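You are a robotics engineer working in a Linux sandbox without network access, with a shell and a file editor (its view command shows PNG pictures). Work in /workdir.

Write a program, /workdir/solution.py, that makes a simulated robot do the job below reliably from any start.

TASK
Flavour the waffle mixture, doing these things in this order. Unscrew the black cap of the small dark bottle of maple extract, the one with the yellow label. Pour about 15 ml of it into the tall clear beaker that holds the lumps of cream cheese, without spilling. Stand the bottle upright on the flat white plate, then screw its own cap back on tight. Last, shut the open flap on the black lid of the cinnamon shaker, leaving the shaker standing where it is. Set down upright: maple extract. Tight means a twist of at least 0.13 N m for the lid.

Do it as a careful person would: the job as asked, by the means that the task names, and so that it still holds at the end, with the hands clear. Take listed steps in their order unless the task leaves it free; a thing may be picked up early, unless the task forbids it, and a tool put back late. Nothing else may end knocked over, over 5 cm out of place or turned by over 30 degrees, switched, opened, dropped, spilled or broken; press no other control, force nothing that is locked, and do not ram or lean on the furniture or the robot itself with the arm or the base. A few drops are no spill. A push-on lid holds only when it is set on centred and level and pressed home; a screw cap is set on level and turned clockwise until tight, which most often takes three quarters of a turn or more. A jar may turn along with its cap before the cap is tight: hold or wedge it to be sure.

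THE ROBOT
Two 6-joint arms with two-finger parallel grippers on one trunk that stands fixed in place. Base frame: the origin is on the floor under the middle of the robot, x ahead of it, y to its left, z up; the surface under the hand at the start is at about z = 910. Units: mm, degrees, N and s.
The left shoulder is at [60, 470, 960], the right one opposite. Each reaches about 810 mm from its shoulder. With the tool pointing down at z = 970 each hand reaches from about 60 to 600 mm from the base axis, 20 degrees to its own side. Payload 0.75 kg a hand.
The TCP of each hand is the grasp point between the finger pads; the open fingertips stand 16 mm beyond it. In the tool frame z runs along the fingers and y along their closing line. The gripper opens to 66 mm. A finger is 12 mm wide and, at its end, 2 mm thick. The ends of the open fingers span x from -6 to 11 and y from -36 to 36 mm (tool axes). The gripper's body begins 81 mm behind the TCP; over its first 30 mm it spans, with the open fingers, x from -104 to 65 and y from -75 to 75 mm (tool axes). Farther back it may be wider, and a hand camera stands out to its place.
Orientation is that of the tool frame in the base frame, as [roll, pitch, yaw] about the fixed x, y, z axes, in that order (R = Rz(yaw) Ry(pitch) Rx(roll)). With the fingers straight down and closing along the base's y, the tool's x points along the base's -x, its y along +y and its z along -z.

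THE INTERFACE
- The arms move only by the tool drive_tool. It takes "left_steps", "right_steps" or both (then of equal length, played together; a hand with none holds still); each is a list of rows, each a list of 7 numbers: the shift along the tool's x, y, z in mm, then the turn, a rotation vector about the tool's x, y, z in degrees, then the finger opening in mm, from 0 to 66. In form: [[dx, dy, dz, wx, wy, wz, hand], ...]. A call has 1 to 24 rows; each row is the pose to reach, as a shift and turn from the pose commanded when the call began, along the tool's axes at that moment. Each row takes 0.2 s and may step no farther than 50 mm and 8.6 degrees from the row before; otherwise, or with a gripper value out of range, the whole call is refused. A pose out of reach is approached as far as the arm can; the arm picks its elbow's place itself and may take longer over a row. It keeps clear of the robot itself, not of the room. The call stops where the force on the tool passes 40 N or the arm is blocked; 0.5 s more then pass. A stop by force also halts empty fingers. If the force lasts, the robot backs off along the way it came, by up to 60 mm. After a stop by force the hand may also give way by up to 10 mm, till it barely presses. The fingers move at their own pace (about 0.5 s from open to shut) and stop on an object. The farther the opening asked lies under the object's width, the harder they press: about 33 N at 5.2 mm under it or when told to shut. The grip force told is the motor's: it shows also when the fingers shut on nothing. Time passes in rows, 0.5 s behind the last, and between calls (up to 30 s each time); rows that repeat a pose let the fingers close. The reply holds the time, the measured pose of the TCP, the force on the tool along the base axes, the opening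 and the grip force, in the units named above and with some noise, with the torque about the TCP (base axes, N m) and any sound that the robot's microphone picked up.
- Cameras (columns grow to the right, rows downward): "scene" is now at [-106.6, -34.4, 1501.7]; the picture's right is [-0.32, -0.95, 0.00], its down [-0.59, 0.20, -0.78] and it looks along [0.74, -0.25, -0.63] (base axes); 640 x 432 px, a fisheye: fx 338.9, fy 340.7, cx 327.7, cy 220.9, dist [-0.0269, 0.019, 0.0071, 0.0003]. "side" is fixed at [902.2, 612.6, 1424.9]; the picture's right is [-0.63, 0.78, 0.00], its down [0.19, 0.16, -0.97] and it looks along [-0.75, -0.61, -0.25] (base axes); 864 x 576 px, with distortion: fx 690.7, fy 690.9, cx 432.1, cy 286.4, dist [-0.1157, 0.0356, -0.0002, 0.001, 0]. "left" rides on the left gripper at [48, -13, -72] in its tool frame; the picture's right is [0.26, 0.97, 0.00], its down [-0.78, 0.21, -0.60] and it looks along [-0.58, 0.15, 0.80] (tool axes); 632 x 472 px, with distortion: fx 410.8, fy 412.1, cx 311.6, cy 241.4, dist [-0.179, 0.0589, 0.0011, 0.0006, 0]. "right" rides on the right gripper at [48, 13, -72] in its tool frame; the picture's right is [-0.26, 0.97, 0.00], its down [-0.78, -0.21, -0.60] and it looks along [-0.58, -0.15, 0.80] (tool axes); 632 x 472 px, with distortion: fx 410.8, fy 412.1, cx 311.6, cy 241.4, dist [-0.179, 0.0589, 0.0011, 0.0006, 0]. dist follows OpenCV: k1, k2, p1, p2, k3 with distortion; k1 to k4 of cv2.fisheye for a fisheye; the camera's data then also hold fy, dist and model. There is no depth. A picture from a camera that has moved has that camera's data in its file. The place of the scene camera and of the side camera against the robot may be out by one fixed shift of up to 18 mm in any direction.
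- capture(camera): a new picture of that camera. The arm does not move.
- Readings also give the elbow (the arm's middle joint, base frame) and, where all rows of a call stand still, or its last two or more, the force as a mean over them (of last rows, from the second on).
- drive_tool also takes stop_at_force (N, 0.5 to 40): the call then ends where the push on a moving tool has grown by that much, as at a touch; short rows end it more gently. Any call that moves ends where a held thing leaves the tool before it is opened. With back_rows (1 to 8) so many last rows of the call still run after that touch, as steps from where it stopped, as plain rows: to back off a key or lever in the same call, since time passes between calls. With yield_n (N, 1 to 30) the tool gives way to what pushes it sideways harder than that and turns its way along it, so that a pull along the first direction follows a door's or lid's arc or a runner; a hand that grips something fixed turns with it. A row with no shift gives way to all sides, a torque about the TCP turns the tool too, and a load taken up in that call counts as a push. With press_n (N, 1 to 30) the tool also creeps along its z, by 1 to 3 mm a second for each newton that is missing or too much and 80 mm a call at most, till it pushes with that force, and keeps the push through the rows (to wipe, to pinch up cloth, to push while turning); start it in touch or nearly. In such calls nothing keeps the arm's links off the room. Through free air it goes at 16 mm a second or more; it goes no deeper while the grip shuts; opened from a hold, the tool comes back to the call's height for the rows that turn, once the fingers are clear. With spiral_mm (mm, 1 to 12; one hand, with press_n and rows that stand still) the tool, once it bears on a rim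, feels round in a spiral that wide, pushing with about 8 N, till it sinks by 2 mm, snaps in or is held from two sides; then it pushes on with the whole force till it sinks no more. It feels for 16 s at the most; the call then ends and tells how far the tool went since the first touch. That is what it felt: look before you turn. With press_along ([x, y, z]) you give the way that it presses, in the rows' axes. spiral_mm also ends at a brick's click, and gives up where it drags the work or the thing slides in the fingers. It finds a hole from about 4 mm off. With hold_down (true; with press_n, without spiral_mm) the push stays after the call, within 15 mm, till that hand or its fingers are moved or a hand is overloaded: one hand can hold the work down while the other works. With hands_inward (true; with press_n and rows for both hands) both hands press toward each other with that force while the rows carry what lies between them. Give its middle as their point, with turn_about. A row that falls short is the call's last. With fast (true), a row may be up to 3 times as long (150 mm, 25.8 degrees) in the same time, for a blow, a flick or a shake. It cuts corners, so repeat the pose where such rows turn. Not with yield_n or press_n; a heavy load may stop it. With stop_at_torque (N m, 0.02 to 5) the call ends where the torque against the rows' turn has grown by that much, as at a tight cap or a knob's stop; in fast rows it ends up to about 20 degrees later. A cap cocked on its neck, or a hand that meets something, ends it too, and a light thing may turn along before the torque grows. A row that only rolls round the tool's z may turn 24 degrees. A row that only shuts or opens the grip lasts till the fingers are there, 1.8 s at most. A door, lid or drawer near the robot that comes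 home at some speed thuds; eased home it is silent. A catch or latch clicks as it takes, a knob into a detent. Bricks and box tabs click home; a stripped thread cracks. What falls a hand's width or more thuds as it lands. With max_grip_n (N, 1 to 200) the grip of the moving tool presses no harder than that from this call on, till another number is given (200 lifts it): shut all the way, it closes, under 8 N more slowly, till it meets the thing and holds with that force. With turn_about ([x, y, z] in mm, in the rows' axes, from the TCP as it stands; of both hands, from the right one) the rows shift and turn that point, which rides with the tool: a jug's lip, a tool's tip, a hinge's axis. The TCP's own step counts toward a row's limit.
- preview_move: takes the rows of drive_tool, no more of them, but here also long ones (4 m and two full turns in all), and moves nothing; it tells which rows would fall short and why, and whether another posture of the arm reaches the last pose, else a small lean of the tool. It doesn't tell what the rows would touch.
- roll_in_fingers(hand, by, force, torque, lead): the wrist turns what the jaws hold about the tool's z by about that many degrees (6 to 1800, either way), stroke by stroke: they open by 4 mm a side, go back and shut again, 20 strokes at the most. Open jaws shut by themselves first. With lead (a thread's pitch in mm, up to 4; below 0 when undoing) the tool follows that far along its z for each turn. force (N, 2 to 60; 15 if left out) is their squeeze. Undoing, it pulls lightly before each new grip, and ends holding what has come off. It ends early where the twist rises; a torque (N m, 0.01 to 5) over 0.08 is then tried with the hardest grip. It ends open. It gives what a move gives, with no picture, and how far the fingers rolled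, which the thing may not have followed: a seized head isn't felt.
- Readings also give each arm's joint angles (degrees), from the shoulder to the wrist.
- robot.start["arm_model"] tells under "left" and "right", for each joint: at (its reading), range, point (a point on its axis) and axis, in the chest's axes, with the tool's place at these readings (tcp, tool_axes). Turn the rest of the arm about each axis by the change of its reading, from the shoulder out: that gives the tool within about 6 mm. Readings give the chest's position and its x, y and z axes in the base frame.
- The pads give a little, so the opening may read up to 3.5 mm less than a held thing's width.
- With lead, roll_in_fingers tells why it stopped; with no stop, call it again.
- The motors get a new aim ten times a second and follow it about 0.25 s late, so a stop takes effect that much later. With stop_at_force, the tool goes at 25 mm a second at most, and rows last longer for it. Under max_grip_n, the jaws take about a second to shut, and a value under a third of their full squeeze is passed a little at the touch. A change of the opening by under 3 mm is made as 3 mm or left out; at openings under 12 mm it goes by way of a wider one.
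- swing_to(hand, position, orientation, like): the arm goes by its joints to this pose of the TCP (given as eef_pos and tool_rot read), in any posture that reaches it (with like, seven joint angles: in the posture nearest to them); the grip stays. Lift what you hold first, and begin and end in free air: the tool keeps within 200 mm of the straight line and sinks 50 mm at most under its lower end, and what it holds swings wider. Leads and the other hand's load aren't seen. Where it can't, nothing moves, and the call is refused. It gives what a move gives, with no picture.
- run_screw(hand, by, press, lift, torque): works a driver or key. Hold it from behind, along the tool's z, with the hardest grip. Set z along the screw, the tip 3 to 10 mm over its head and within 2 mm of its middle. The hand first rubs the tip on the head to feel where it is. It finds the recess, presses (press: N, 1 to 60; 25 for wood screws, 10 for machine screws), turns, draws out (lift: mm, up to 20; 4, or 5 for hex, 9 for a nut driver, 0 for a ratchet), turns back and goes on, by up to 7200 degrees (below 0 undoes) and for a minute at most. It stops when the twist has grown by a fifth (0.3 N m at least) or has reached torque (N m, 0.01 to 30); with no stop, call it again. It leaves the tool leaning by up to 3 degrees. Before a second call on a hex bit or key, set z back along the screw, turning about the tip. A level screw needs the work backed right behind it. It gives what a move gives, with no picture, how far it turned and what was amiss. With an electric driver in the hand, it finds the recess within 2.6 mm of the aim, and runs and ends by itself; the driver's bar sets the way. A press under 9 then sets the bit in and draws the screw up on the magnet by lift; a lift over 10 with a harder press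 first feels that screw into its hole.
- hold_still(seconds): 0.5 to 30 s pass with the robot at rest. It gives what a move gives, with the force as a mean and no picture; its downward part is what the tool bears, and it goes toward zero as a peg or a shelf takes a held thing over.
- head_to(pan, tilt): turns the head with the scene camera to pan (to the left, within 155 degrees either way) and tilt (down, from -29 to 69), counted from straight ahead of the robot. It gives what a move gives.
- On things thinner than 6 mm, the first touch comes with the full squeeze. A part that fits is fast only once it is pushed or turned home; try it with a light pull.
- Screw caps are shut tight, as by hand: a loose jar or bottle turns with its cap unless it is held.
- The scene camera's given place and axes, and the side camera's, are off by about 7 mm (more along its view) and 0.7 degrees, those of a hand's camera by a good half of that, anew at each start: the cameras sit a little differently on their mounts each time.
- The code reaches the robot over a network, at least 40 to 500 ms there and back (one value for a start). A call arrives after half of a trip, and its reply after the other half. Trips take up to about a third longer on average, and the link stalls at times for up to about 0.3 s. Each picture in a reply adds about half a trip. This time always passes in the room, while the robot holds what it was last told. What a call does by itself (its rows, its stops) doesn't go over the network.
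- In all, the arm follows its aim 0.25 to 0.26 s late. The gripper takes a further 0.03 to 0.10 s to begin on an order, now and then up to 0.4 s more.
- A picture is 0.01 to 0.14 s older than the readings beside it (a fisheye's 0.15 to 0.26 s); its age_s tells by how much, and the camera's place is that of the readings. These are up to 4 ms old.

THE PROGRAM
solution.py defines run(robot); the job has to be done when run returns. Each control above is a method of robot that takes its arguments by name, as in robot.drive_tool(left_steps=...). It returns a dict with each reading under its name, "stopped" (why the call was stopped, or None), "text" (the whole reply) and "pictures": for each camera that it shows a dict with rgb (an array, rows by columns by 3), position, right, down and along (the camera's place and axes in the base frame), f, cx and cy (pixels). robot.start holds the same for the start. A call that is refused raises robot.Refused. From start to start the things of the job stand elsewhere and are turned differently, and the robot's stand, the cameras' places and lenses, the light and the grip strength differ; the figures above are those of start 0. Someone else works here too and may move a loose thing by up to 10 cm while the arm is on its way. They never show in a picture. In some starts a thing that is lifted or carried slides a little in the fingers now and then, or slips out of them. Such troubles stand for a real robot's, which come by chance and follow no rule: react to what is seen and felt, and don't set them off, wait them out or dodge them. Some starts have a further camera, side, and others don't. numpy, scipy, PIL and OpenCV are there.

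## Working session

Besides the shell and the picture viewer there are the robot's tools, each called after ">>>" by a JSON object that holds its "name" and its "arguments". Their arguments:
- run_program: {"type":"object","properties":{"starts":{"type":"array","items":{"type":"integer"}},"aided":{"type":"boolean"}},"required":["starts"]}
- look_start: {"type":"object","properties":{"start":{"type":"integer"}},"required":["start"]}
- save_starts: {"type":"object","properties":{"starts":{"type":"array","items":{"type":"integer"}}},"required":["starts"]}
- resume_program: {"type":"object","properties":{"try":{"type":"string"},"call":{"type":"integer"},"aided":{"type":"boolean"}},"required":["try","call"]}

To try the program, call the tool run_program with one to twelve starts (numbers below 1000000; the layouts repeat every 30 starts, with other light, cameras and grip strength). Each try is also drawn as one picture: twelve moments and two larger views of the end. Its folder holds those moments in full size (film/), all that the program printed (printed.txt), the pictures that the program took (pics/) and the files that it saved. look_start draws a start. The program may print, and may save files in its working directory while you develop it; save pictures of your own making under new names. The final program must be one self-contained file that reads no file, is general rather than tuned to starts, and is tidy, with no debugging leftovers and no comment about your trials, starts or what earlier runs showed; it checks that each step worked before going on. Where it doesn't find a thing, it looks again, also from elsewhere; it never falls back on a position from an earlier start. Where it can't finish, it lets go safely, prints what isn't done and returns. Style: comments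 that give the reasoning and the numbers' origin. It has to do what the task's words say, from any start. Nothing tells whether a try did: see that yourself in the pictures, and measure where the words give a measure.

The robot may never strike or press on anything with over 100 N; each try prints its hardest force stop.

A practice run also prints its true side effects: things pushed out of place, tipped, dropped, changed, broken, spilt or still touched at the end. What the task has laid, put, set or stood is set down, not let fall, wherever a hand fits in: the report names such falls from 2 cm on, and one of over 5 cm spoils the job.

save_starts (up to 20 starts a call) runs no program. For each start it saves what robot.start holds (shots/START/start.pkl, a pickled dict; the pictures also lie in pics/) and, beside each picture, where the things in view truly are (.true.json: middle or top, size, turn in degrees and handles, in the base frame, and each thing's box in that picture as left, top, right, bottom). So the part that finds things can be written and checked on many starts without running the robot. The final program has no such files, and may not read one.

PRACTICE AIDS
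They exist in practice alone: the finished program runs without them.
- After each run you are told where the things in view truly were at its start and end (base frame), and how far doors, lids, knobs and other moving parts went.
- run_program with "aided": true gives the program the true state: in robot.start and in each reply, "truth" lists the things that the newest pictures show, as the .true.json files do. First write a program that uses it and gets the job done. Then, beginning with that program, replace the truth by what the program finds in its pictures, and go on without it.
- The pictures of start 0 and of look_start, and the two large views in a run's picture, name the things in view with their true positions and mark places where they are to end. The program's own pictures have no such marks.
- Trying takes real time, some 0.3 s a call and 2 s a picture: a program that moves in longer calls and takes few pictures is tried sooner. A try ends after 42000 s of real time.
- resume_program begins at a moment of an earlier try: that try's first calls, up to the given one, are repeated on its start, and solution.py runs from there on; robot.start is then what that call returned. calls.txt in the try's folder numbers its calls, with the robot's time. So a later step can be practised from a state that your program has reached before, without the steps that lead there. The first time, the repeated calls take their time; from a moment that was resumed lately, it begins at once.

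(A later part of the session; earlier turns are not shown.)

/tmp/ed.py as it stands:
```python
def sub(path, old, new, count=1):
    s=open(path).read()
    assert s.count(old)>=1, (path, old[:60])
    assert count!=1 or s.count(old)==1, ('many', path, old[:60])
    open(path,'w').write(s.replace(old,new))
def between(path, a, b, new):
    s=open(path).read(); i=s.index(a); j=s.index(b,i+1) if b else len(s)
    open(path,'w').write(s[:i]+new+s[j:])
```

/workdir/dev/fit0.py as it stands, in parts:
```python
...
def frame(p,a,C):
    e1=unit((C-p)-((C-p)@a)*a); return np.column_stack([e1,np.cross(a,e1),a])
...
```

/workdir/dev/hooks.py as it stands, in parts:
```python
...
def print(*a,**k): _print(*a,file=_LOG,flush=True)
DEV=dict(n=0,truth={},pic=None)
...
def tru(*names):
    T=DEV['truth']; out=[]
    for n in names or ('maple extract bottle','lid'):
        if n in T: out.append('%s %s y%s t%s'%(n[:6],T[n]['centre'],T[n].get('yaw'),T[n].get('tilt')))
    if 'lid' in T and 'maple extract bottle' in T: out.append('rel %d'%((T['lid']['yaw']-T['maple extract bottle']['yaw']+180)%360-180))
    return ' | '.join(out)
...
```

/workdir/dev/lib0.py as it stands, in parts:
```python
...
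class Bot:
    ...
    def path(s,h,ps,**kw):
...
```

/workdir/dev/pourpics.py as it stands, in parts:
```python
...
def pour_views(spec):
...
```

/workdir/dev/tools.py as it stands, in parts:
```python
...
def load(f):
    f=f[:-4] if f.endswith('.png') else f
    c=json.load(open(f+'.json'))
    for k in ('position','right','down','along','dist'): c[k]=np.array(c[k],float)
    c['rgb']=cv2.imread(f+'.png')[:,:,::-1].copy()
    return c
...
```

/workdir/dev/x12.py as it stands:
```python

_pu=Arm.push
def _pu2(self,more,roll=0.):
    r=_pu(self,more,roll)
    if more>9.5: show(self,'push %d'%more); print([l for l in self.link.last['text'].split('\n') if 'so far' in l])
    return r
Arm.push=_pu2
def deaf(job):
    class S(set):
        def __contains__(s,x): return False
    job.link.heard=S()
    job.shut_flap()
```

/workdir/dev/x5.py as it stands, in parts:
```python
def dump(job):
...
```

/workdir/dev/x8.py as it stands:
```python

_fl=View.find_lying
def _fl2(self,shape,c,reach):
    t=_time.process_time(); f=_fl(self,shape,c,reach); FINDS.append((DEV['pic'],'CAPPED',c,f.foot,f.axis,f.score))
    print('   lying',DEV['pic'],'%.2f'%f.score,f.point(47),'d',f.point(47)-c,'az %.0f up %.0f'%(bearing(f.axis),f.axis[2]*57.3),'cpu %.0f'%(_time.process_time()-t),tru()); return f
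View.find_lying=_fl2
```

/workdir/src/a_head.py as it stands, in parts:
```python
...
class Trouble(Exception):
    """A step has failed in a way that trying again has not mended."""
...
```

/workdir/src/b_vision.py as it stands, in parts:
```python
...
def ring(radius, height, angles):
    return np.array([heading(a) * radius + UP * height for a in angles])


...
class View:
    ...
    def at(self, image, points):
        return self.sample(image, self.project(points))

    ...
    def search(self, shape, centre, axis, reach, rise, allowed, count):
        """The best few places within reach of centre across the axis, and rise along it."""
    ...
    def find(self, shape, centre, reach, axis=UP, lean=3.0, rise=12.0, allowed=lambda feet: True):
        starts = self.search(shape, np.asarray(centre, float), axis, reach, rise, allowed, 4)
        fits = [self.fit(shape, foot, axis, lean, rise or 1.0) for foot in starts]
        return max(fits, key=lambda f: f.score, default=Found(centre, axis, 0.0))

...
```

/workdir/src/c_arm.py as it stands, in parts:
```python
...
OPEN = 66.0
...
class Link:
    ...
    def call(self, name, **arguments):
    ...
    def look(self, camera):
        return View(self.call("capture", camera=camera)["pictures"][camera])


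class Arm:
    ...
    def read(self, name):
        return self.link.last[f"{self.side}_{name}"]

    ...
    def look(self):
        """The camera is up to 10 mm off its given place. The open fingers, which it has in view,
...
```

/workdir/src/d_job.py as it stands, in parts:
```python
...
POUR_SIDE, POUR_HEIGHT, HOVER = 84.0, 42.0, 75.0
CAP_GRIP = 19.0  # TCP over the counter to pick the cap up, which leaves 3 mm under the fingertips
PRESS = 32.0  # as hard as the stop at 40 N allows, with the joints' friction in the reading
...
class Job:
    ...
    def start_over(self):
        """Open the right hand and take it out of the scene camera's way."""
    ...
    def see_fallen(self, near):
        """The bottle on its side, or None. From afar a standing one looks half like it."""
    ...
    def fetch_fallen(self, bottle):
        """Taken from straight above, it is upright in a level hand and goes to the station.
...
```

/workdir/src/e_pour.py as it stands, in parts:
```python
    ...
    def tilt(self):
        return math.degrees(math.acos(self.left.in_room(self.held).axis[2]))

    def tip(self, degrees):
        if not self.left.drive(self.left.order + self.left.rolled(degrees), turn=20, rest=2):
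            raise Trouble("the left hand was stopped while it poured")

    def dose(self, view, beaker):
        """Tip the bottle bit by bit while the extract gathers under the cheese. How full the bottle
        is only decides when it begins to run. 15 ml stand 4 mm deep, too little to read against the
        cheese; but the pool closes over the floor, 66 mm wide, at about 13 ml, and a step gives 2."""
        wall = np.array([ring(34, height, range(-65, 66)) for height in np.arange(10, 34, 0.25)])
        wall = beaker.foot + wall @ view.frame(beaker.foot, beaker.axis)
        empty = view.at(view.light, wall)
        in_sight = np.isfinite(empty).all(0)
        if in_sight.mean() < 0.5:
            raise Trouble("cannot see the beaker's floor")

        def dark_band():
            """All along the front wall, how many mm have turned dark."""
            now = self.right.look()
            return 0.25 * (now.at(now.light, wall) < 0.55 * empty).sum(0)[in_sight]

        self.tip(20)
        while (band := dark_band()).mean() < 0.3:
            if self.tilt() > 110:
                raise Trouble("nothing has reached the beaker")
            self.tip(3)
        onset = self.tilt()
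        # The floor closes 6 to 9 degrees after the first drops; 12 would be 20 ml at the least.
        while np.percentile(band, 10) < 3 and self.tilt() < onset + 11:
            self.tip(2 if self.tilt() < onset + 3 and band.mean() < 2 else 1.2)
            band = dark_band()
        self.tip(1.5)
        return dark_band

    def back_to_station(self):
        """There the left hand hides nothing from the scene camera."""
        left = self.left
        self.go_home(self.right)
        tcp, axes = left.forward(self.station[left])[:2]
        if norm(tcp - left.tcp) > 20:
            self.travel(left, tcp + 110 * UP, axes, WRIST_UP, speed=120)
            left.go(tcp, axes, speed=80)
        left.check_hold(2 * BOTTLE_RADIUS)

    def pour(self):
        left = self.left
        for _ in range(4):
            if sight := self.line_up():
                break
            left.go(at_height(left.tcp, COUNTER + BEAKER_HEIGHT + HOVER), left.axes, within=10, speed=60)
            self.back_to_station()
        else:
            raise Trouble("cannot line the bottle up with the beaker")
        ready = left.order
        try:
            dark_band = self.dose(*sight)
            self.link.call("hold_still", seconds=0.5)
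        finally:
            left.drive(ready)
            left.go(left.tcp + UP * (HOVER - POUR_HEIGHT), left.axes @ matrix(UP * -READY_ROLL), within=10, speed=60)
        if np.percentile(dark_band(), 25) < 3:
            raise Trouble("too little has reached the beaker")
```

View /workdir/m1.png

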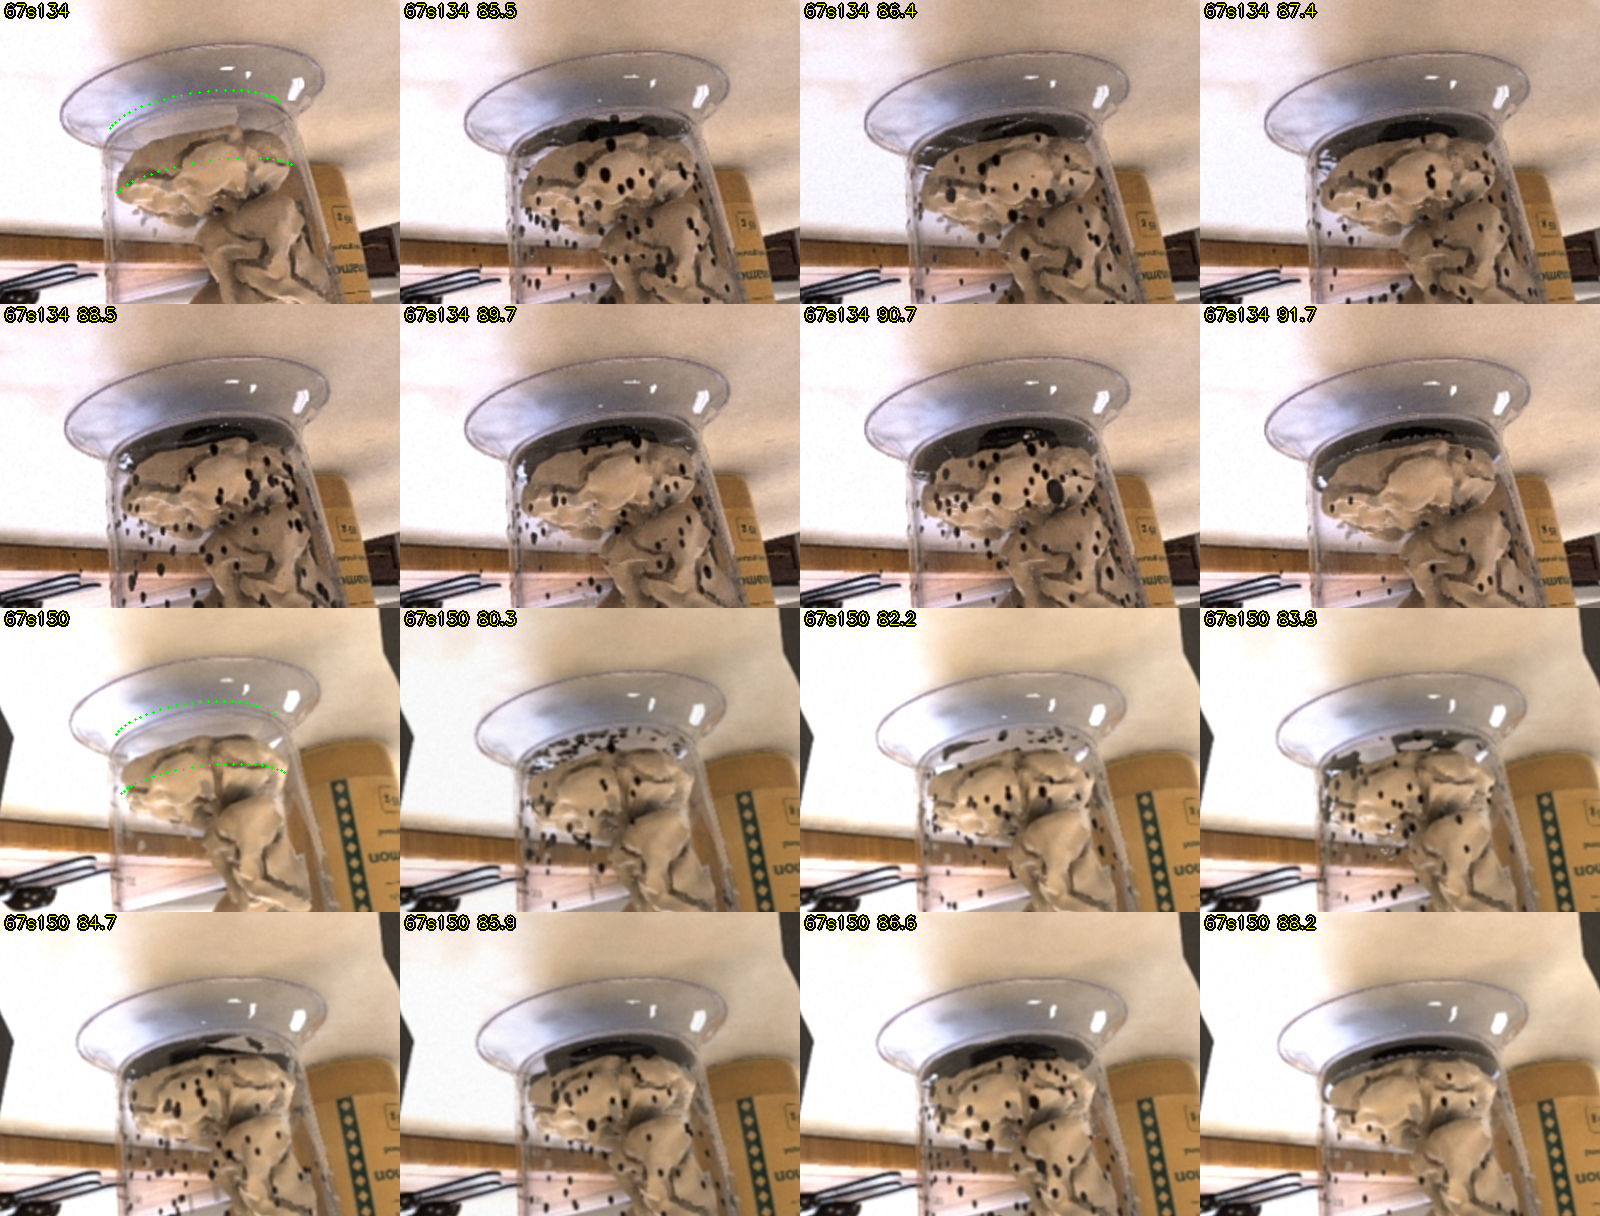

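```bash
cd /workdir; cat > /tmp/d1.py <<'E'
import sys; sys.path.insert(0,'/workdir/dev')
__name__='x'
exec(open('/workdir/dev/pourpics.py').read())
dose={133:14,134:22,135:14,136:16,137:15,138:14,139:15,150:19,151:None,152:16,153:15,154:13}
out={}
for s,d in dose.items():
    vs,b,tilts=pour_views(f'67s{s}'); v0=vs[0]
    wall=np.array([ring(34,h,range(-65,66)) for h in np.arange(10,34,.25)]); wall=b.foot+wall@v0.frame(b.foot,b.axis)
    out[s]=(d,tilts,[v.at(v.light,wall) for v in vs])
pickle.dump(out,open('/tmp/dose67.pkl','wb'))
E
python3 /tmp/d1.py; cat > /tmp/d2.py <<'E'
import pickle,numpy as np,cv2
out=pickle.load(open('/tmp/dose67.pkl','rb'))
rows=[]
for s,(d,tilts,W) in out.items():
    e=W[0]; line=[]
    for t,w in zip(tilts,W[1:]):
        b=.25*(w<.55*e).sum(0)
        V=(d or 16)-2.15*(tilts[-1]-t)
        if V>-6: line.append('%4.1f:m%.1f q%.1f c%.2f'%(V,b.mean(),np.percentile(b,25),(b>3).mean()))
    print(s,' | '.join(line))
    rows.append(np.hstack([np.pad(np.clip(np.nan_to_num(w/e),0,1),2) for w in W[-8:]]))
cv2.imwrite('/workdir/m1.png',cv2.resize((np.vstack(rows)*255).astype(np.uint8),None,fx=1.4,fy=1))
E
python3 /tmp/d2.py
```

```text
133  0.2:m0.2 q0.0 c0.02 |  6.0:m1.7 q0.0 c0.17 |  9.5:m5.7 q3.8 c0.85 | 11.6:m6.9 q5.5 c0.99 | 14.0:m7.4 q7.2 c1.00
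134 -1.9:m0.2 q0.0 c0.00 |  3.9:m2.0 q0.0 c0.26 |  6.1:m2.6 q0.4 c0.40 |  8.7:m5.3 q4.4 c0.79 | 10.6:m6.6 q5.5 c0.84 | 12.8:m6.6 q6.8 c0.83 | 15.1:m7.2 q7.2 c0.88 | 17.7:m7.4 q7.2 c0.88 | 19.9:m8.6 q8.0 c0.98 | 22.0:m7.8 q7.4 c1.00
135 -3.6:m0.1 q0.0 c0.00 |  1.1:m1.0 q0.0 c0.11 |  5.4:m0.8 q0.0 c0.05 |  9.5:m4.6 q1.6 c0.63 | 11.2:m7.3 q6.8 c0.98 | 14.0:m8.1 q7.8 c1.00
136 -4.2:m0.0 q0.0 c0.00 |  1.2:m0.8 q0.0 c0.07 |  5.2:m0.7 q0.0 c0.09 |  8.9:m4.0 q0.0 c0.55 | 10.4:m4.2 q2.2 c0.70 | 13.2:m7.1 q7.0 c0.95 | 16.0:m7.4 q7.2 c0.93
137 -1.6:m0.1 q0.0 c0.00 |  3.8:m2.5 q1.0 c0.34 |  5.5:m3.8 q1.4 c0.53 |  8.6:m5.9 q3.1 c0.75 | 10.5:m6.9 q6.6 c0.86 | 12.8:m8.4 q7.8 c0.94 | 15.0:m8.2 q7.8 c1.00
138 -0.4:m0.7 q0.0 c0.02 |  3.0:m1.8 q0.0 c0.31 |  6.5:m2.2 q0.5 c0.28 |  8.6:m3.2 q0.0 c0.48 | 11.2:m6.8 q6.2 c0.89 | 14.0:m7.7 q7.2 c1.00
139 -3.9:m0.0 q0.0 c0.00 |  2.1:m1.4 q0.0 c0.09 |  6.0:m1.9 q0.0 c0.25 |  9.8:m3.9 q0.4 c0.57 | 10.9:m7.0 q6.0 c0.98 | 15.0:m7.2 q6.8 c0.99
150 -2.9:m0.1 q0.0 c0.00 |  2.0:m1.4 q0.0 c0.19 |  6.1:m0.6 q0.0 c0.04 |  9.5:m3.2 q0.0 c0.50 | 11.5:m5.7 q3.8 c0.76 | 14.1:m7.2 q7.2 c0.80 | 15.6:m7.8 q7.2 c0.93 | 19.0:m7.8 q7.6 c0.96
151 -1.6:m0.5 q0.0 c0.07 |  2.0:m1.6 q0.0 c0.15 |  5.5:m2.7 q0.0 c0.48 |  8.7:m3.7 q1.6 c0.56 | 10.8:m5.8 q3.8 c0.79 | 13.4:m7.4 q6.5 c1.00 | 16.0:m8.3 q7.8 c1.00
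152 -2.3:m0.2 q0.0 c0.00 |  2.5:m0.8 q0.0 c0.00 |  6.3:m2.2 q0.0 c0.24 |  8.9:m2.8 q1.2 c0.47 | 10.8:m6.1 q4.9 c0.88 | 14.3:m6.5 q6.5 c0.90 | 16.0:m7.9 q7.5 c0.99
153 -0.3:m0.1 q0.0 c0.00 |  5.3:m1.8 q0.0 c0.22 |  9.0:m1.2 q0.0 c0.15 | 12.6:m6.8 q5.8 c0.97 | 15.0:m7.6 q6.8 c1.00
154 -4.8:m0.0 q0.0 c0.00 |  0.3:m0.5 q0.0 c0.02 |  4.8:m1.6 q0.0 c0.20 |  8.5:m3.9 q1.5 c0.50 | 10.4:m6.5 q5.5 c0.97 | 13.0:m7.9 q7.5 c0.98
```

View /workdir/m1.png

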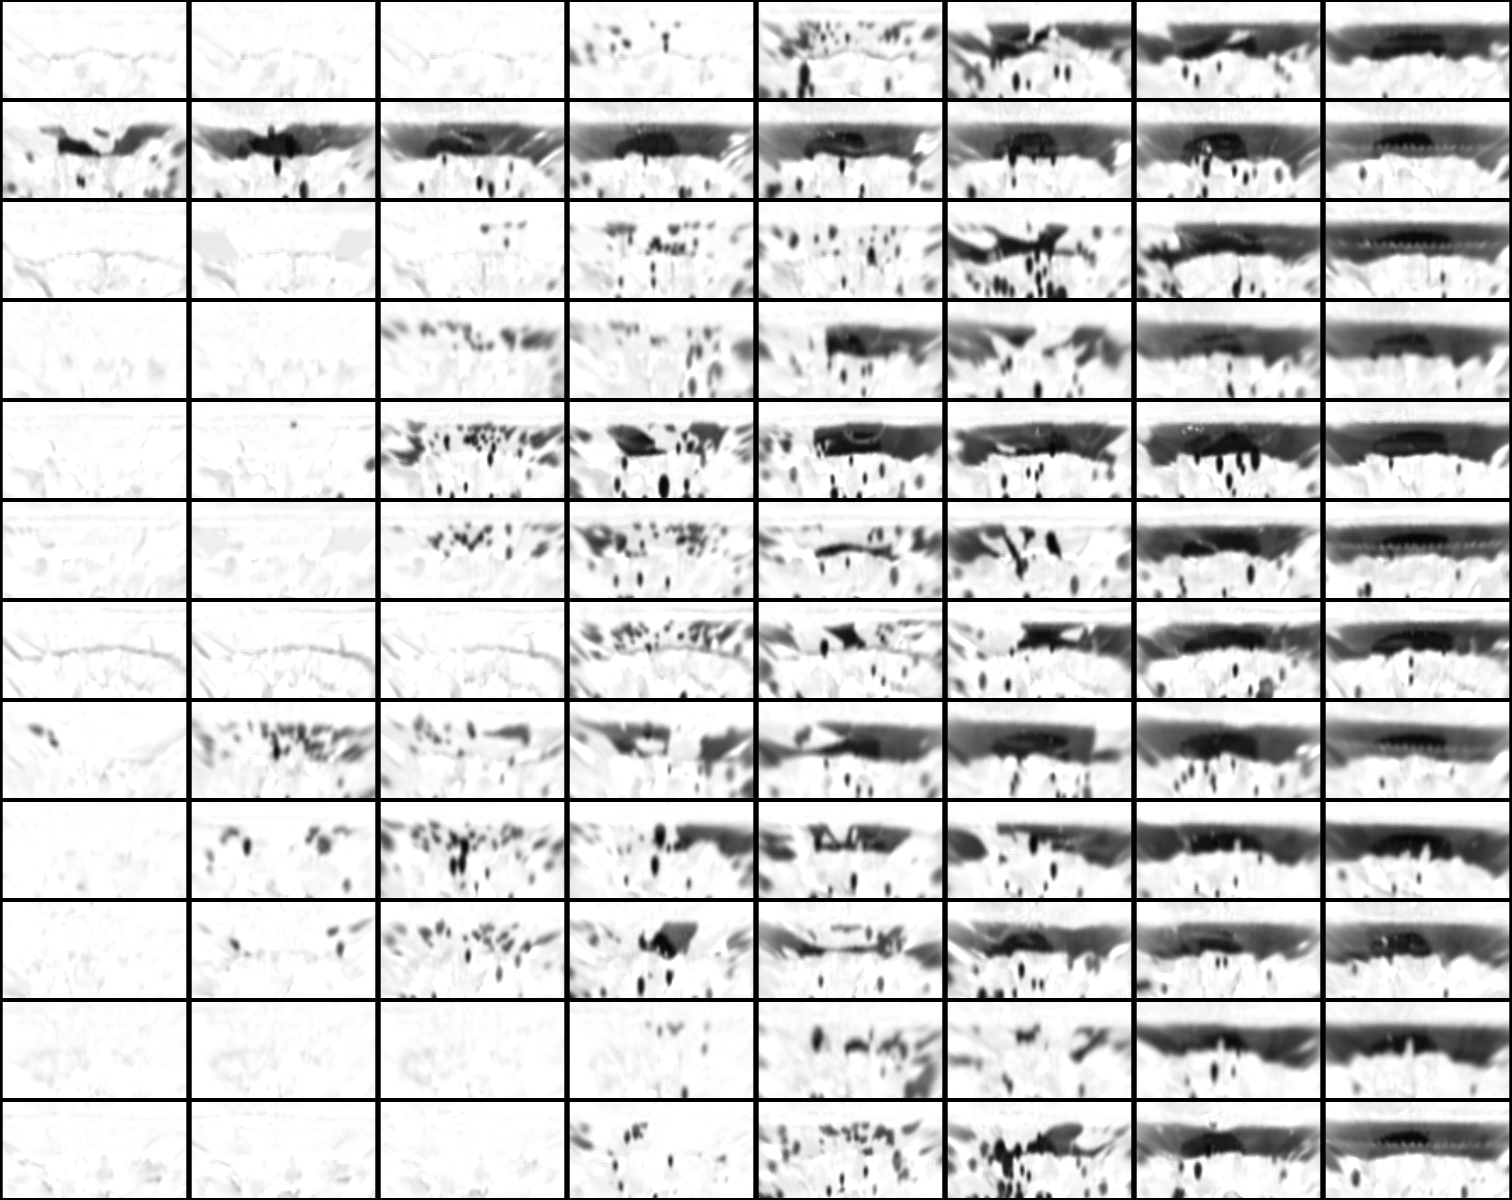

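```bash
cd /workdir; cat > /tmp/d2.py <<'E'
import pickle,numpy as np,cv2
out=pickle.load(open('/tmp/dose67.pkl','rb'))
for cap in (5,6,7):
  T={}
  for s,(d,tilts,W) in out.items():
    e=W[0]; line=[]; seq=[]
    for t,w in zip(tilts,W[1:]):
        b=.25*(w<.55*e).sum(0); c=np.minimum(b/cap,1).mean()
        V=(d or 16)-2.15*(tilts[-1]-t); seq.append((V,c))
        if V>-6: line.append('%4.1f:%.2f'%(V,c))
    if cap==6: print(s,' | '.join(line),' pre max %.3f'%max(c for V,c in seq if V<-6))
    for th in (.6,.7,.75,.8,.85): T.setdefault(th,[]).append(next(V for V,c in seq if c>=th))
  for th,v in T.items(): print(cap,th,'%.1f +- %.1f'%(np.mean(v),np.std(v)),np.round([min(v),max(v)],1))
E
python3 /tmp/d2.py
```

```text
5 0.6 9.9 +- 1.7 [ 5.5 12.6]
5 0.7 10.6 +- 1.1 [ 8.6 12.6]
5 0.75 10.8 +- 1.3 [ 8.6 13.2]
5 0.8 10.9 +- 1.2 [ 8.7 13.2]
5 0.85 11.5 +- 1.4 [ 9.5 14.1]
133  0.2:0.04 |  6.0:0.23 |  9.5:0.80 | 11.6:0.94 | 14.0:0.96  pre max 0.000
134 -1.9:0.03 |  3.9:0.33 |  6.1:0.42 |  8.7:0.76 | 10.6:0.86 | 12.8:0.84 | 15.1:0.87 | 17.7:0.90 | 19.9:0.96 | 22.0:0.99  pre max 0.000
135 -3.6:0.01 |  1.1:0.17 |  5.4:0.13 |  9.5:0.62 | 11.2:0.95 | 14.0:0.99  pre max 0.000
136 -4.2:0.00 |  1.2:0.13 |  5.2:0.12 |  8.9:0.56 | 10.4:0.65 | 13.2:0.93 | 16.0:0.94  pre max 0.000
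137 -1.6:0.02 |  3.8:0.40 |  5.5:0.56 |  8.6:0.75 | 10.5:0.86 | 12.8:0.94 | 15.0:0.99  pre max 0.000
138 -0.4:0.12 |  3.0:0.30 |  6.5:0.36 |  8.6:0.47 | 11.2:0.89 | 14.0:0.99  pre max 0.000
139 -3.9:0.00 |  2.1:0.24 |  6.0:0.31 |  9.8:0.59 | 10.9:0.97 | 15.0:0.97  pre max 0.000
150 -2.9:0.01 |  2.0:0.23 |  6.1:0.10 |  9.5:0.49 | 11.5:0.79 | 14.1:0.85 | 15.6:0.93 | 19.0:0.96  pre max 0.000
151 -1.6:0.09 |  2.0:0.24 |  5.5:0.43 |  8.7:0.58 | 10.8:0.80 | 13.4:0.99 | 16.0:1.00  pre max 0.000
152 -2.3:0.03 |  2.5:0.13 |  6.3:0.31 |  8.9:0.47 | 10.8:0.85 | 14.3:0.90 | 16.0:0.99  pre max 0.000
153 -0.3:0.01 |  5.3:0.28 |  9.0:0.20 | 12.6:0.93 | 15.0:0.98  pre max 0.000
154 -4.8:0.00 |  0.3:0.08 |  4.8:0.26 |  8.5:0.56 | 10.4:0.92 | 13.0:0.98  pre max 0.000
6 0.6 10.4 +- 1.1 [ 8.6 12.6]
6 0.7 10.8 +- 1.3 [ 8.6 13.2]
6 0.75 10.8 +- 1.3 [ 8.6 13.2]
6 0.8 11.3 +- 1.3 [ 9.5 14.1]
6 0.85 12.0 +- 1.4 [10.4 14.3]
7 0.6 10.8 +- 1.3 [ 8.6 13.2]
7 0.7 10.8 +- 1.3 [ 8.6 13.2]
7 0.75 11.5 +- 1.1 [10.4 14.1]
7 0.8 12.0 +- 1.4 [10.4 14.3]
7 0.85 12.7 +- 1.6 [10.4 15.6]
```

```bash
cd /workdir; cat > /tmp/e.py <<'E'
exec(open('/tmp/ed.py').read())
between('src/e_pour.py','    def dose(self, view, beaker):','    def back_to_station(self):','''    def dose(self, view, beaker):
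        """Tip the bottle bit by bit while the extract gathers under the cheese. How full the bottle
        is only decides when it begins to run; from then on a degree of tilt gives 2.1 ml. 15 ml stand
        4 mm deep, too little to read against the cheese; but the pool closes over the floor at 11 ml."""
        wall = np.array([ring(34, height, range(-65, 66)) for height in np.arange(10, 34, 0.25)])
        wall = beaker.foot + wall @ view.frame(beaker.foot, beaker.axis)
        empty = view.at(view.light, wall)
        in_sight = np.isfinite(empty).all(0)
        if in_sight.mean() < 0.5:
            raise Trouble("cannot see the beaker's floor")

        def covered():
            """The share that has turned dark of the 6 mm of floor that show before the cheese."""
            now = self.right.look()
            dark = 0.25 * (now.at(now.light, wall) < 0.55 * empty).sum(0)[in_sight]
            return np.minimum(dark / 6, 1).mean()

        self.tip(20)
        while (pool := covered()) < 0.05:
            if self.tilt() > 110:
                raise Trouble("nothing has reached the beaker")
            self.tip(3)
        utmost = self.tilt() + 7.5  # 16 ml past the first drops are enough, whatever is seen
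        while pool < POOL_CLOSED and self.tilt() < utmost - 1:
            self.tip(2 if pool < 0.3 else 1.2)
            pool = covered()
        self.tip(np.clip(utmost - self.tilt(), 0, 2.2))  # the last 4 ml
        return covered

''')
sub('src/e_pour.py','dark_band = self.dose(*sight)','covered = self.dose(*sight)')
sub('src/e_pour.py','if np.percentile(dark_band(), 25) < 3:','if covered() < POOL_CLOSED:')
sub('src/d_job.py','''CAP_GRIP = 19.0''','''POOL_CLOSED = 0.7  # the dark share of the beaker's floor; glints on the ripples take up to a fifth
CAP_GRIP = 19.0''')
E
python3 /tmp/e.py; sed -n 48,95p src/e_pour.py; python3 dev/sum.py 67 | grep "153\|138\|151\|150" | sed 's/| low.*//' 
```

```text
        self.link.call("hold_still", seconds=1)  # later pictures are compared with this one
        view = right.look()
        beaker = view.find(BEAKER, foot, 15, lean=2, rise=15)
        return (view, beaker) if beaker.score > 0.4 and norm(flat(beaker.foot - foot)) < 12 else None

    def tilt(self):
        return math.degrees(math.acos(self.left.in_room(self.held).axis[2]))

    def tip(self, degrees):
        if not self.left.drive(self.left.order + self.left.rolled(degrees), turn=20, rest=2):
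            raise Trouble("the left hand was stopped while it poured")

    def dose(self, view, beaker):
        """Tip the bottle bit by bit while the extract gathers under the cheese. How full the bottle
        is only decides when it begins to run; from then on a degree of tilt gives 2.1 ml. 15 ml stand
        4 mm deep, too little to read against the cheese; but the pool closes over the floor at 11 ml."""
        wall = np.array([ring(34, height, range(-65, 66)) for height in np.arange(10, 34, 0.25)])
        wall = beaker.foot + wall @ view.frame(beaker.foot, beaker.axis)
        empty = view.at(view.light, wall)
        in_sight = np.isfinite(empty).all(0)
        if in_sight.mean() < 0.5:
            raise Trouble("cannot see the beaker's floor")

        def covered():
            """The share that has turned dark of the 6 mm of floor that show before the cheese."""
            now = self.right.look()
            dark = 0.25 * (now.at(now.light, wall) < 0.55 * empty).sum(0)[in_sight]
            return np.minimum(dark / 6, 1).mean()

        self.tip(20)
        while (pool := covered()) < 0.05:
            if self.tilt() > 110:
                raise Trouble("nothing has reached the beaker")
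            self.tip(3)
        utmost = self.tilt() + 7.5  # 16 ml past the first drops are enough, whatever is seen
        while pool < POOL_CLOSED and self.tilt() < utmost - 1:
            self.tip(2 if pool < 0.3 else 1.2)
            pool = covered()
        self.tip(np.clip(utmost - self.tilt(), 0, 2.2))  # the last 4 ml
        return covered

    def back_to_station(self):
        """There the left hand hides nothing from the scene camera."""
        left = self.left
        self.go_home(self.right)
        tcp, axes = left.forward(self.station[left])[:2]
        if norm(tcp - left.tcp) > 20:
            self.travel(left, tcp + 110 * UP, axes, WRIST_UP, speed=120)
067_start138 | (75,15,0,45.0) | (75,15,0,45.0) | slid-0.3 | stood 910.1 | (90,0,0,45.0) | (90,0,0,45.0) | (90,0,0,45.0) | slid-3.8 | slid0.1 | hc16.0 | stood 910.3 | slid-1.4 | stood 920.8 | hc15.4 | sd17.8 | sd22.3 | hc19.8 | sd22.3 | hc19.9 | true19.1 | mouth err [ 1.7 -1.2] | > 423 heard: click | TURN 267 | landings 8 
067_start150 | (75,0,0,45.0) | (75,0,0,45.0) | STOP 22 stopped in row 6 (right hand): the held thing left the tool; the commanded pose is now the measured one | (90,0,0,45.0) | (90,0,0,45.0) | slid-6.0 | slid0.6 | hc16.0 | stood 911.5 | slid-3.3 | stood 920.5 | hc18.5 | sd20.8 | sd20.8 | hc18.5 | true19.0 | mouth err [ 2.7 -0.8] | STOP 325 stopped in row 5 (right hand): the force on the tool passed its limit at 40 N (the readings are from after the stop); the commanded pose is n | > 374 heard: click | TURN 264 | landings 3 
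067_start151 | (62,60,0,45.0) | (62,60,0,45.0) | (62,60,0,45.0) | slid0.3 | stood 908.3 | (90,0,0,45.0) | (90,0,0,45.0) | (90,0,0,45.0) | slid-6.4 | slid10.0 | hc16.0 | stood 909.6 | slid-3.8 | stood 920.2 | hc15.6 | sd19.2 | sd18.8 | hc15.2 | true12.9 | mouth err [ 0.6 -1.1] | STOP 324 stopped in row 4 (right hand): the force on the tool passed its limit at 40 N (the readings are from after the stop); the commanded pose is n | > 361 heard: click | TURN 269 | landings 1 
067_start153 | (50,0,0,45.0) | (50,0,0,45.0) | STOP 21 stopped in row 6 (right hand): the held thing left the tool; the commanded pose is now the measured one | STOP 49 stopped in row 7 (right hand): the held thing left the tool; the commanded pose is now the measured one | stood 906.9 | hc16.0 | stood 910.8 | slid-3.2 | stood 924.8 | hc15.9 | sd17.1 | sd17.1 | hc15.9 | sd17.1 | hc15.9 | true17.5 | mouth err [ 2.8 -0.8] | STOP 471 stopped in row 1 (right hand): the force on the tool passed its limit at 40 N (the readings are from after the stop); the commanded pose is n | STOP 498 stopped in row 5 (right hand): the force on the tool passed its limit at 40 N (the readings are from after the stop); the commanded pose is n | > 525 heard: click | TURN 265 | landings 10 
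```

```bash
cd /workdir; cat > /tmp/m.py <<'E'
import glob,re,numpy as np
E=[]
for r in sorted(glob.glob('runs/0[56][0-9]_*')):
    if int(r[5:8])<58: continue
    try: t=open(r+'/log.txt').read()
    except: continue
    m=re.search(r'mouth err \[(.*?)\]',t)
    if not m: continue
    seg=t[t.find('mouth moved'):m.start()]
    n=seg.count('lower ')
    e=[float(x) for x in m[1].split()]
    E.append(e+[n]); 
E=np.array(E); print(len(E)); print('mean',E.mean(0),'sd',E.std(0),'median',np.median(E,0))
print(np.bincount(E[:,2].astype(int)))
print(E[E[:,2]>1][np.argsort(E[E[:,2]>1][:,2])])
print('first',E[E[:,2]==1].mean(0),E[E[:,2]==1].std(0))
E
python3 /tmp/m.py; cat dev/build.py
```

```text
56
mean [ 1.04821429 -0.84107143  3.30357143] sd [1.24928423 0.84742821 3.76031744] median [ 0.95 -0.85  2.  ]
[ 0 26 10  5  2  4  0  2  2  1  1  0  0  0  2  0  0  0  0  1]
[[ 2.7 -1.7  2. ]
 [ 1.4 -0.1  2. ]
 [ 1.6 -1.3  2. ]
 [ 0.7 -1.7  2. ]
 [ 0.6 -0.9  2. ]
 [ 0.9  0.6  2. ]
 [ 0.7  0.3  2. ]
 [ 1.5 -1.6  2. ]
 [ 0.1 -2.1  2. ]
 [ 0.1 -1.2  2. ]
 [ 5.6 -1.   3. ]
 [ 2.7 -0.8  3. ]
 [ 1.4  0.   3. ]
 [ 2.6  0.1  3. ]
 [ 2.1 -0.1  3. ]
 [ 0.6  0.1  4. ]
 [ 0.1 -0.9  4. ]
 [ 1.5 -1.2  5. ]
 [ 1.3 -2.5  5. ]
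 [ 1.1 -1.9  5. ]
 [-0.4 -1.9  5. ]
 [ 2.9 -2.6  7. ]
 [ 2.2 -1.8  7. ]
 [ 0.4 -0.5  8. ]
 [ 1.7 -1.2  8. ]
 [-0.4  0.1  9. ]
 [ 2.8 -0.8 10. ]
 [ 2.2 -1.4 14. ]
 [ 1.7 -2.7 14. ]
 [-0.4 -1.1 19. ]]
first [ 0.64230769 -0.58846154  1.        ] [1.1149933  0.72021734 0.        ]
# usage: build.py step,step,... [run:step to resume after] [extra.py]
import sys,glob,base64,pickle
src=''.join(open(f).read() for f in sorted(glob.glob('/workdir/src/[a-z]_*.py')))
if len(sys.argv)<2: open('/workdir/solution.py','w').write(src); print('final',src.count('\n')); sys.exit()
state=''; extra=''; verbose=False; watch=False
for a in sys.argv[2:]:
    if a.endswith('.py'): extra+=open(a).read()
    elif a=='-v': verbose=True
    elif a=='-w': watch=True
    else:
        r,s=a.split(':'); f=glob.glob(f'/workdir/runs/{r}*/state_{s}.pkl')[0]; b=open(f,'rb').read(); state=base64.b64encode(b).decode(); print('resume',f.split('/')[3],'call',pickle.loads(b)['n'])
open('/workdir/solution.py','w').write(src+open('/workdir/dev/hooks.py').read()+f'\nVERBOSE={verbose}\nWATCH={watch}\nPLAN={sys.argv[1].split(",")!r}\nSTATE={state!r}\n'+extra)
```

```bash
cd /workdir; sed -n 44,52p runs/066_start151/calls.txt; cat > dev/x13.py <<'E'

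def refetch(job):
    DEV['n']=49
    job.link.call('hold_still',seconds=.5)
    for arm in (job.left,job.right): arm.order=arm.joints; arm.load=[]; arm.opening=OPEN
    for _ in range(3):
        f=job.see_fallen(np.array([493,-372,1000.]))
        with contextlib.suppress(Lost):
            job.fetch_fallen(f); job.link.look('scene'); print('hanging',job.hanging.foot,job.hanging.axis*57.3,tru()); return
        job.start_over()
E
python3 dev/build.py refetch,hand_to_left,unscrew,park_cap,pour,stand_on_plate 066_start151:fetch_bottle dev/x4.py dev/x8.py dev/x12.py dev/x13.py
```

```text
44 66.1 s drive_tool
45 67.5 s drive_tool
46 70.1 s drive_tool
47 71.7 s drive_tool
48 72.9 s drive_tool
49 77.0 s drive_tool
50 77.1 s capture
51 85.5 s drive_tool
52 85.7 s capture
resume 066_start151 call 70
```

>>> {"name": "resume_program", "arguments": {"try": "066_start151", "call": 49, "aided": true}}

```text
start 151: the program ran to its end; ended at 118 s after 29 calls; force stops 0; side effects: extract is still touched; picture: runs/068_start151/film.png
truly, at the start (base frame, mm): maple extract bottle middle [551.0, -137.0, 955.0], turned 64.0 degrees; mixing beaker middle [419.0, -100.0, 1005.0], turned 9.0 degrees; side plate middle [445.0, -391.0, 920.0], turned 161.0 degrees; cinnamon shaker flap middle [479.0, 80.0, 1055.0], turned to 88.0 degrees (shut 0.0, open 110.0); tongs middle [614.0, -531.0, 925.0], turned -90.0 degrees; cream cheese slice middle [421.0, -115.0, 971.0]; blender button middle [675.0, -332.0, 969.0], slid to -0.0 (shut 0.0, open 3.0); stick blender middle [675.0, -441.0, 940.0], turned -90.0 degrees; cream cheese lump middle [415.0, -101.0, 939.0]; lid middle [551.0, -137.0, 995.0], turned 64.0 degrees
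truly, at the end (base frame, mm): maple extract bottle middle [100.0, 8.0, 1017.0], turned -106.0 degrees; mixing beaker middle [419.0, -100.0, 1005.0], turned 9.0 degrees; side plate middle [445.0, -391.0, 920.0], turned 160.0 degrees; cinnamon shaker flap middle [479.0, 80.0, 1055.0], turned to 88.0 degrees (shut 0.0, open 110.0); lid middle [102.0, 27.0, 1053.0], turned -106.0 degrees; cream cheese lump middle [415.0, -101.0, 939.0]; cream cheese slice middle [421.0, -115.0, 971.0]; cinnamon shaker cap middle [480.0, 80.0, 1029.0], turned -90.0 degrees; cinnamon shaker middle [480.0, 80.0, 972.0], turned -90.0 degrees
truly, parts that move: cinnamon shaker flap turns from 0 (shut) to 110 (open) degrees: 88 at the start, 88 to 88 on the way, 88 at the end; blender button slides from 0 (shut) to 3 (open) mm: -0 at the start, -0 to -0 on the way, -0 at the end; left gadget drawer slides from 0 (shut) to 360 (open) mm: 0 at the start, 0 to 0 on the way, 0 at the end
Refused: it found no way there; nothing moved
```

```bash
cd /workdir; cut -c1-260 runs/068_start151/log.txt; tail -15 runs/068_start151/calls.txt
```

```text
   lying (51, 'scene') 0.84 [ 503.7 -367.3  914.4] d [ 10.7   4.7 -15.6] az -139 up -8 cpu 6 maple  [486.0, -360.0, 941.0] y-99.0 t107 | lid [461.0, -389.0, 930.0] y-99.0 t107 | rel 0
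   lying (53, 'right') 0.68 [ 490.9 -373.4  940.1] d [-20.1   1.6  10.1] az -133 up -16 cpu 2 maple  [486.0, -360.0, 941.0] y-99.0 t107 | lid [461.0, -389.0, 930.0] y-99.0 t107 | rel 0
   lying (61, 'right') 0.67 [ 489.5 -373.6  938.5] d [-1.5 -0.2 -1.5] az -132 up -16 cpu 1 maple  [486.0, -360.0, 941.0] y-99.0 t107 | lid [461.0, -389.0, 930.0] y-99.0 t107 | rel 0
   fingers 0 67 right [ 487.  -377.9  940.9] q [ 12.3  18.   88.7  -0.3  73.1 145.1] lead [-0.4  1.2 -0.3  0.4  0.2 -0.1] gap 37.3 F [0.8, -0.1, 6.1] T -0.01
FAIL refetch [('<lambda>', 1756), ('refetch', 1870), ('fetch_fallen', 1162), ('reach_in', 1200), ('swing', 673), ('swing', 673), ('swing', 666), ('_c', 1682), ('call', 464), ('call', 67), ('_answer', 53)] Refused: it found no way there; nothing moved
    72 left [ 300.1  470.  1158.5] q [ -0.  -19.1  90.6  -0.  109.2   0. ] lead [-0. -0. -0. -0.  0. -0.] gap 66.0 F [-0.5, -0.6, -0.2] T 0.02
    72 right [ 108.8    6.7 1021.3] q [ 84.   -0.4 131.4  -0.9 -28.8   1.2] lead [ 0.  -0.1 -0.   0.6 -0.8 -0.7] gap 37.3 F [-0.6, 0.3, 6.3] T 0.0
61 96.6 s capture
62 98.7 s drive_tool
63 99.5 s drive_tool
64 100.3 s drive_tool
65 101.2 s drive_tool
66 102.0 s drive_tool
67 103.4 s drive_tool
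68 105.7 s drive_tool
69 111.1 s drive_tool
70 112.3 s drive_tool
71 115.0 s swing_to
72 117.0 s swing_to
73 117.3 s capture
74 117.5 s capture
75 117.7 s capture
```

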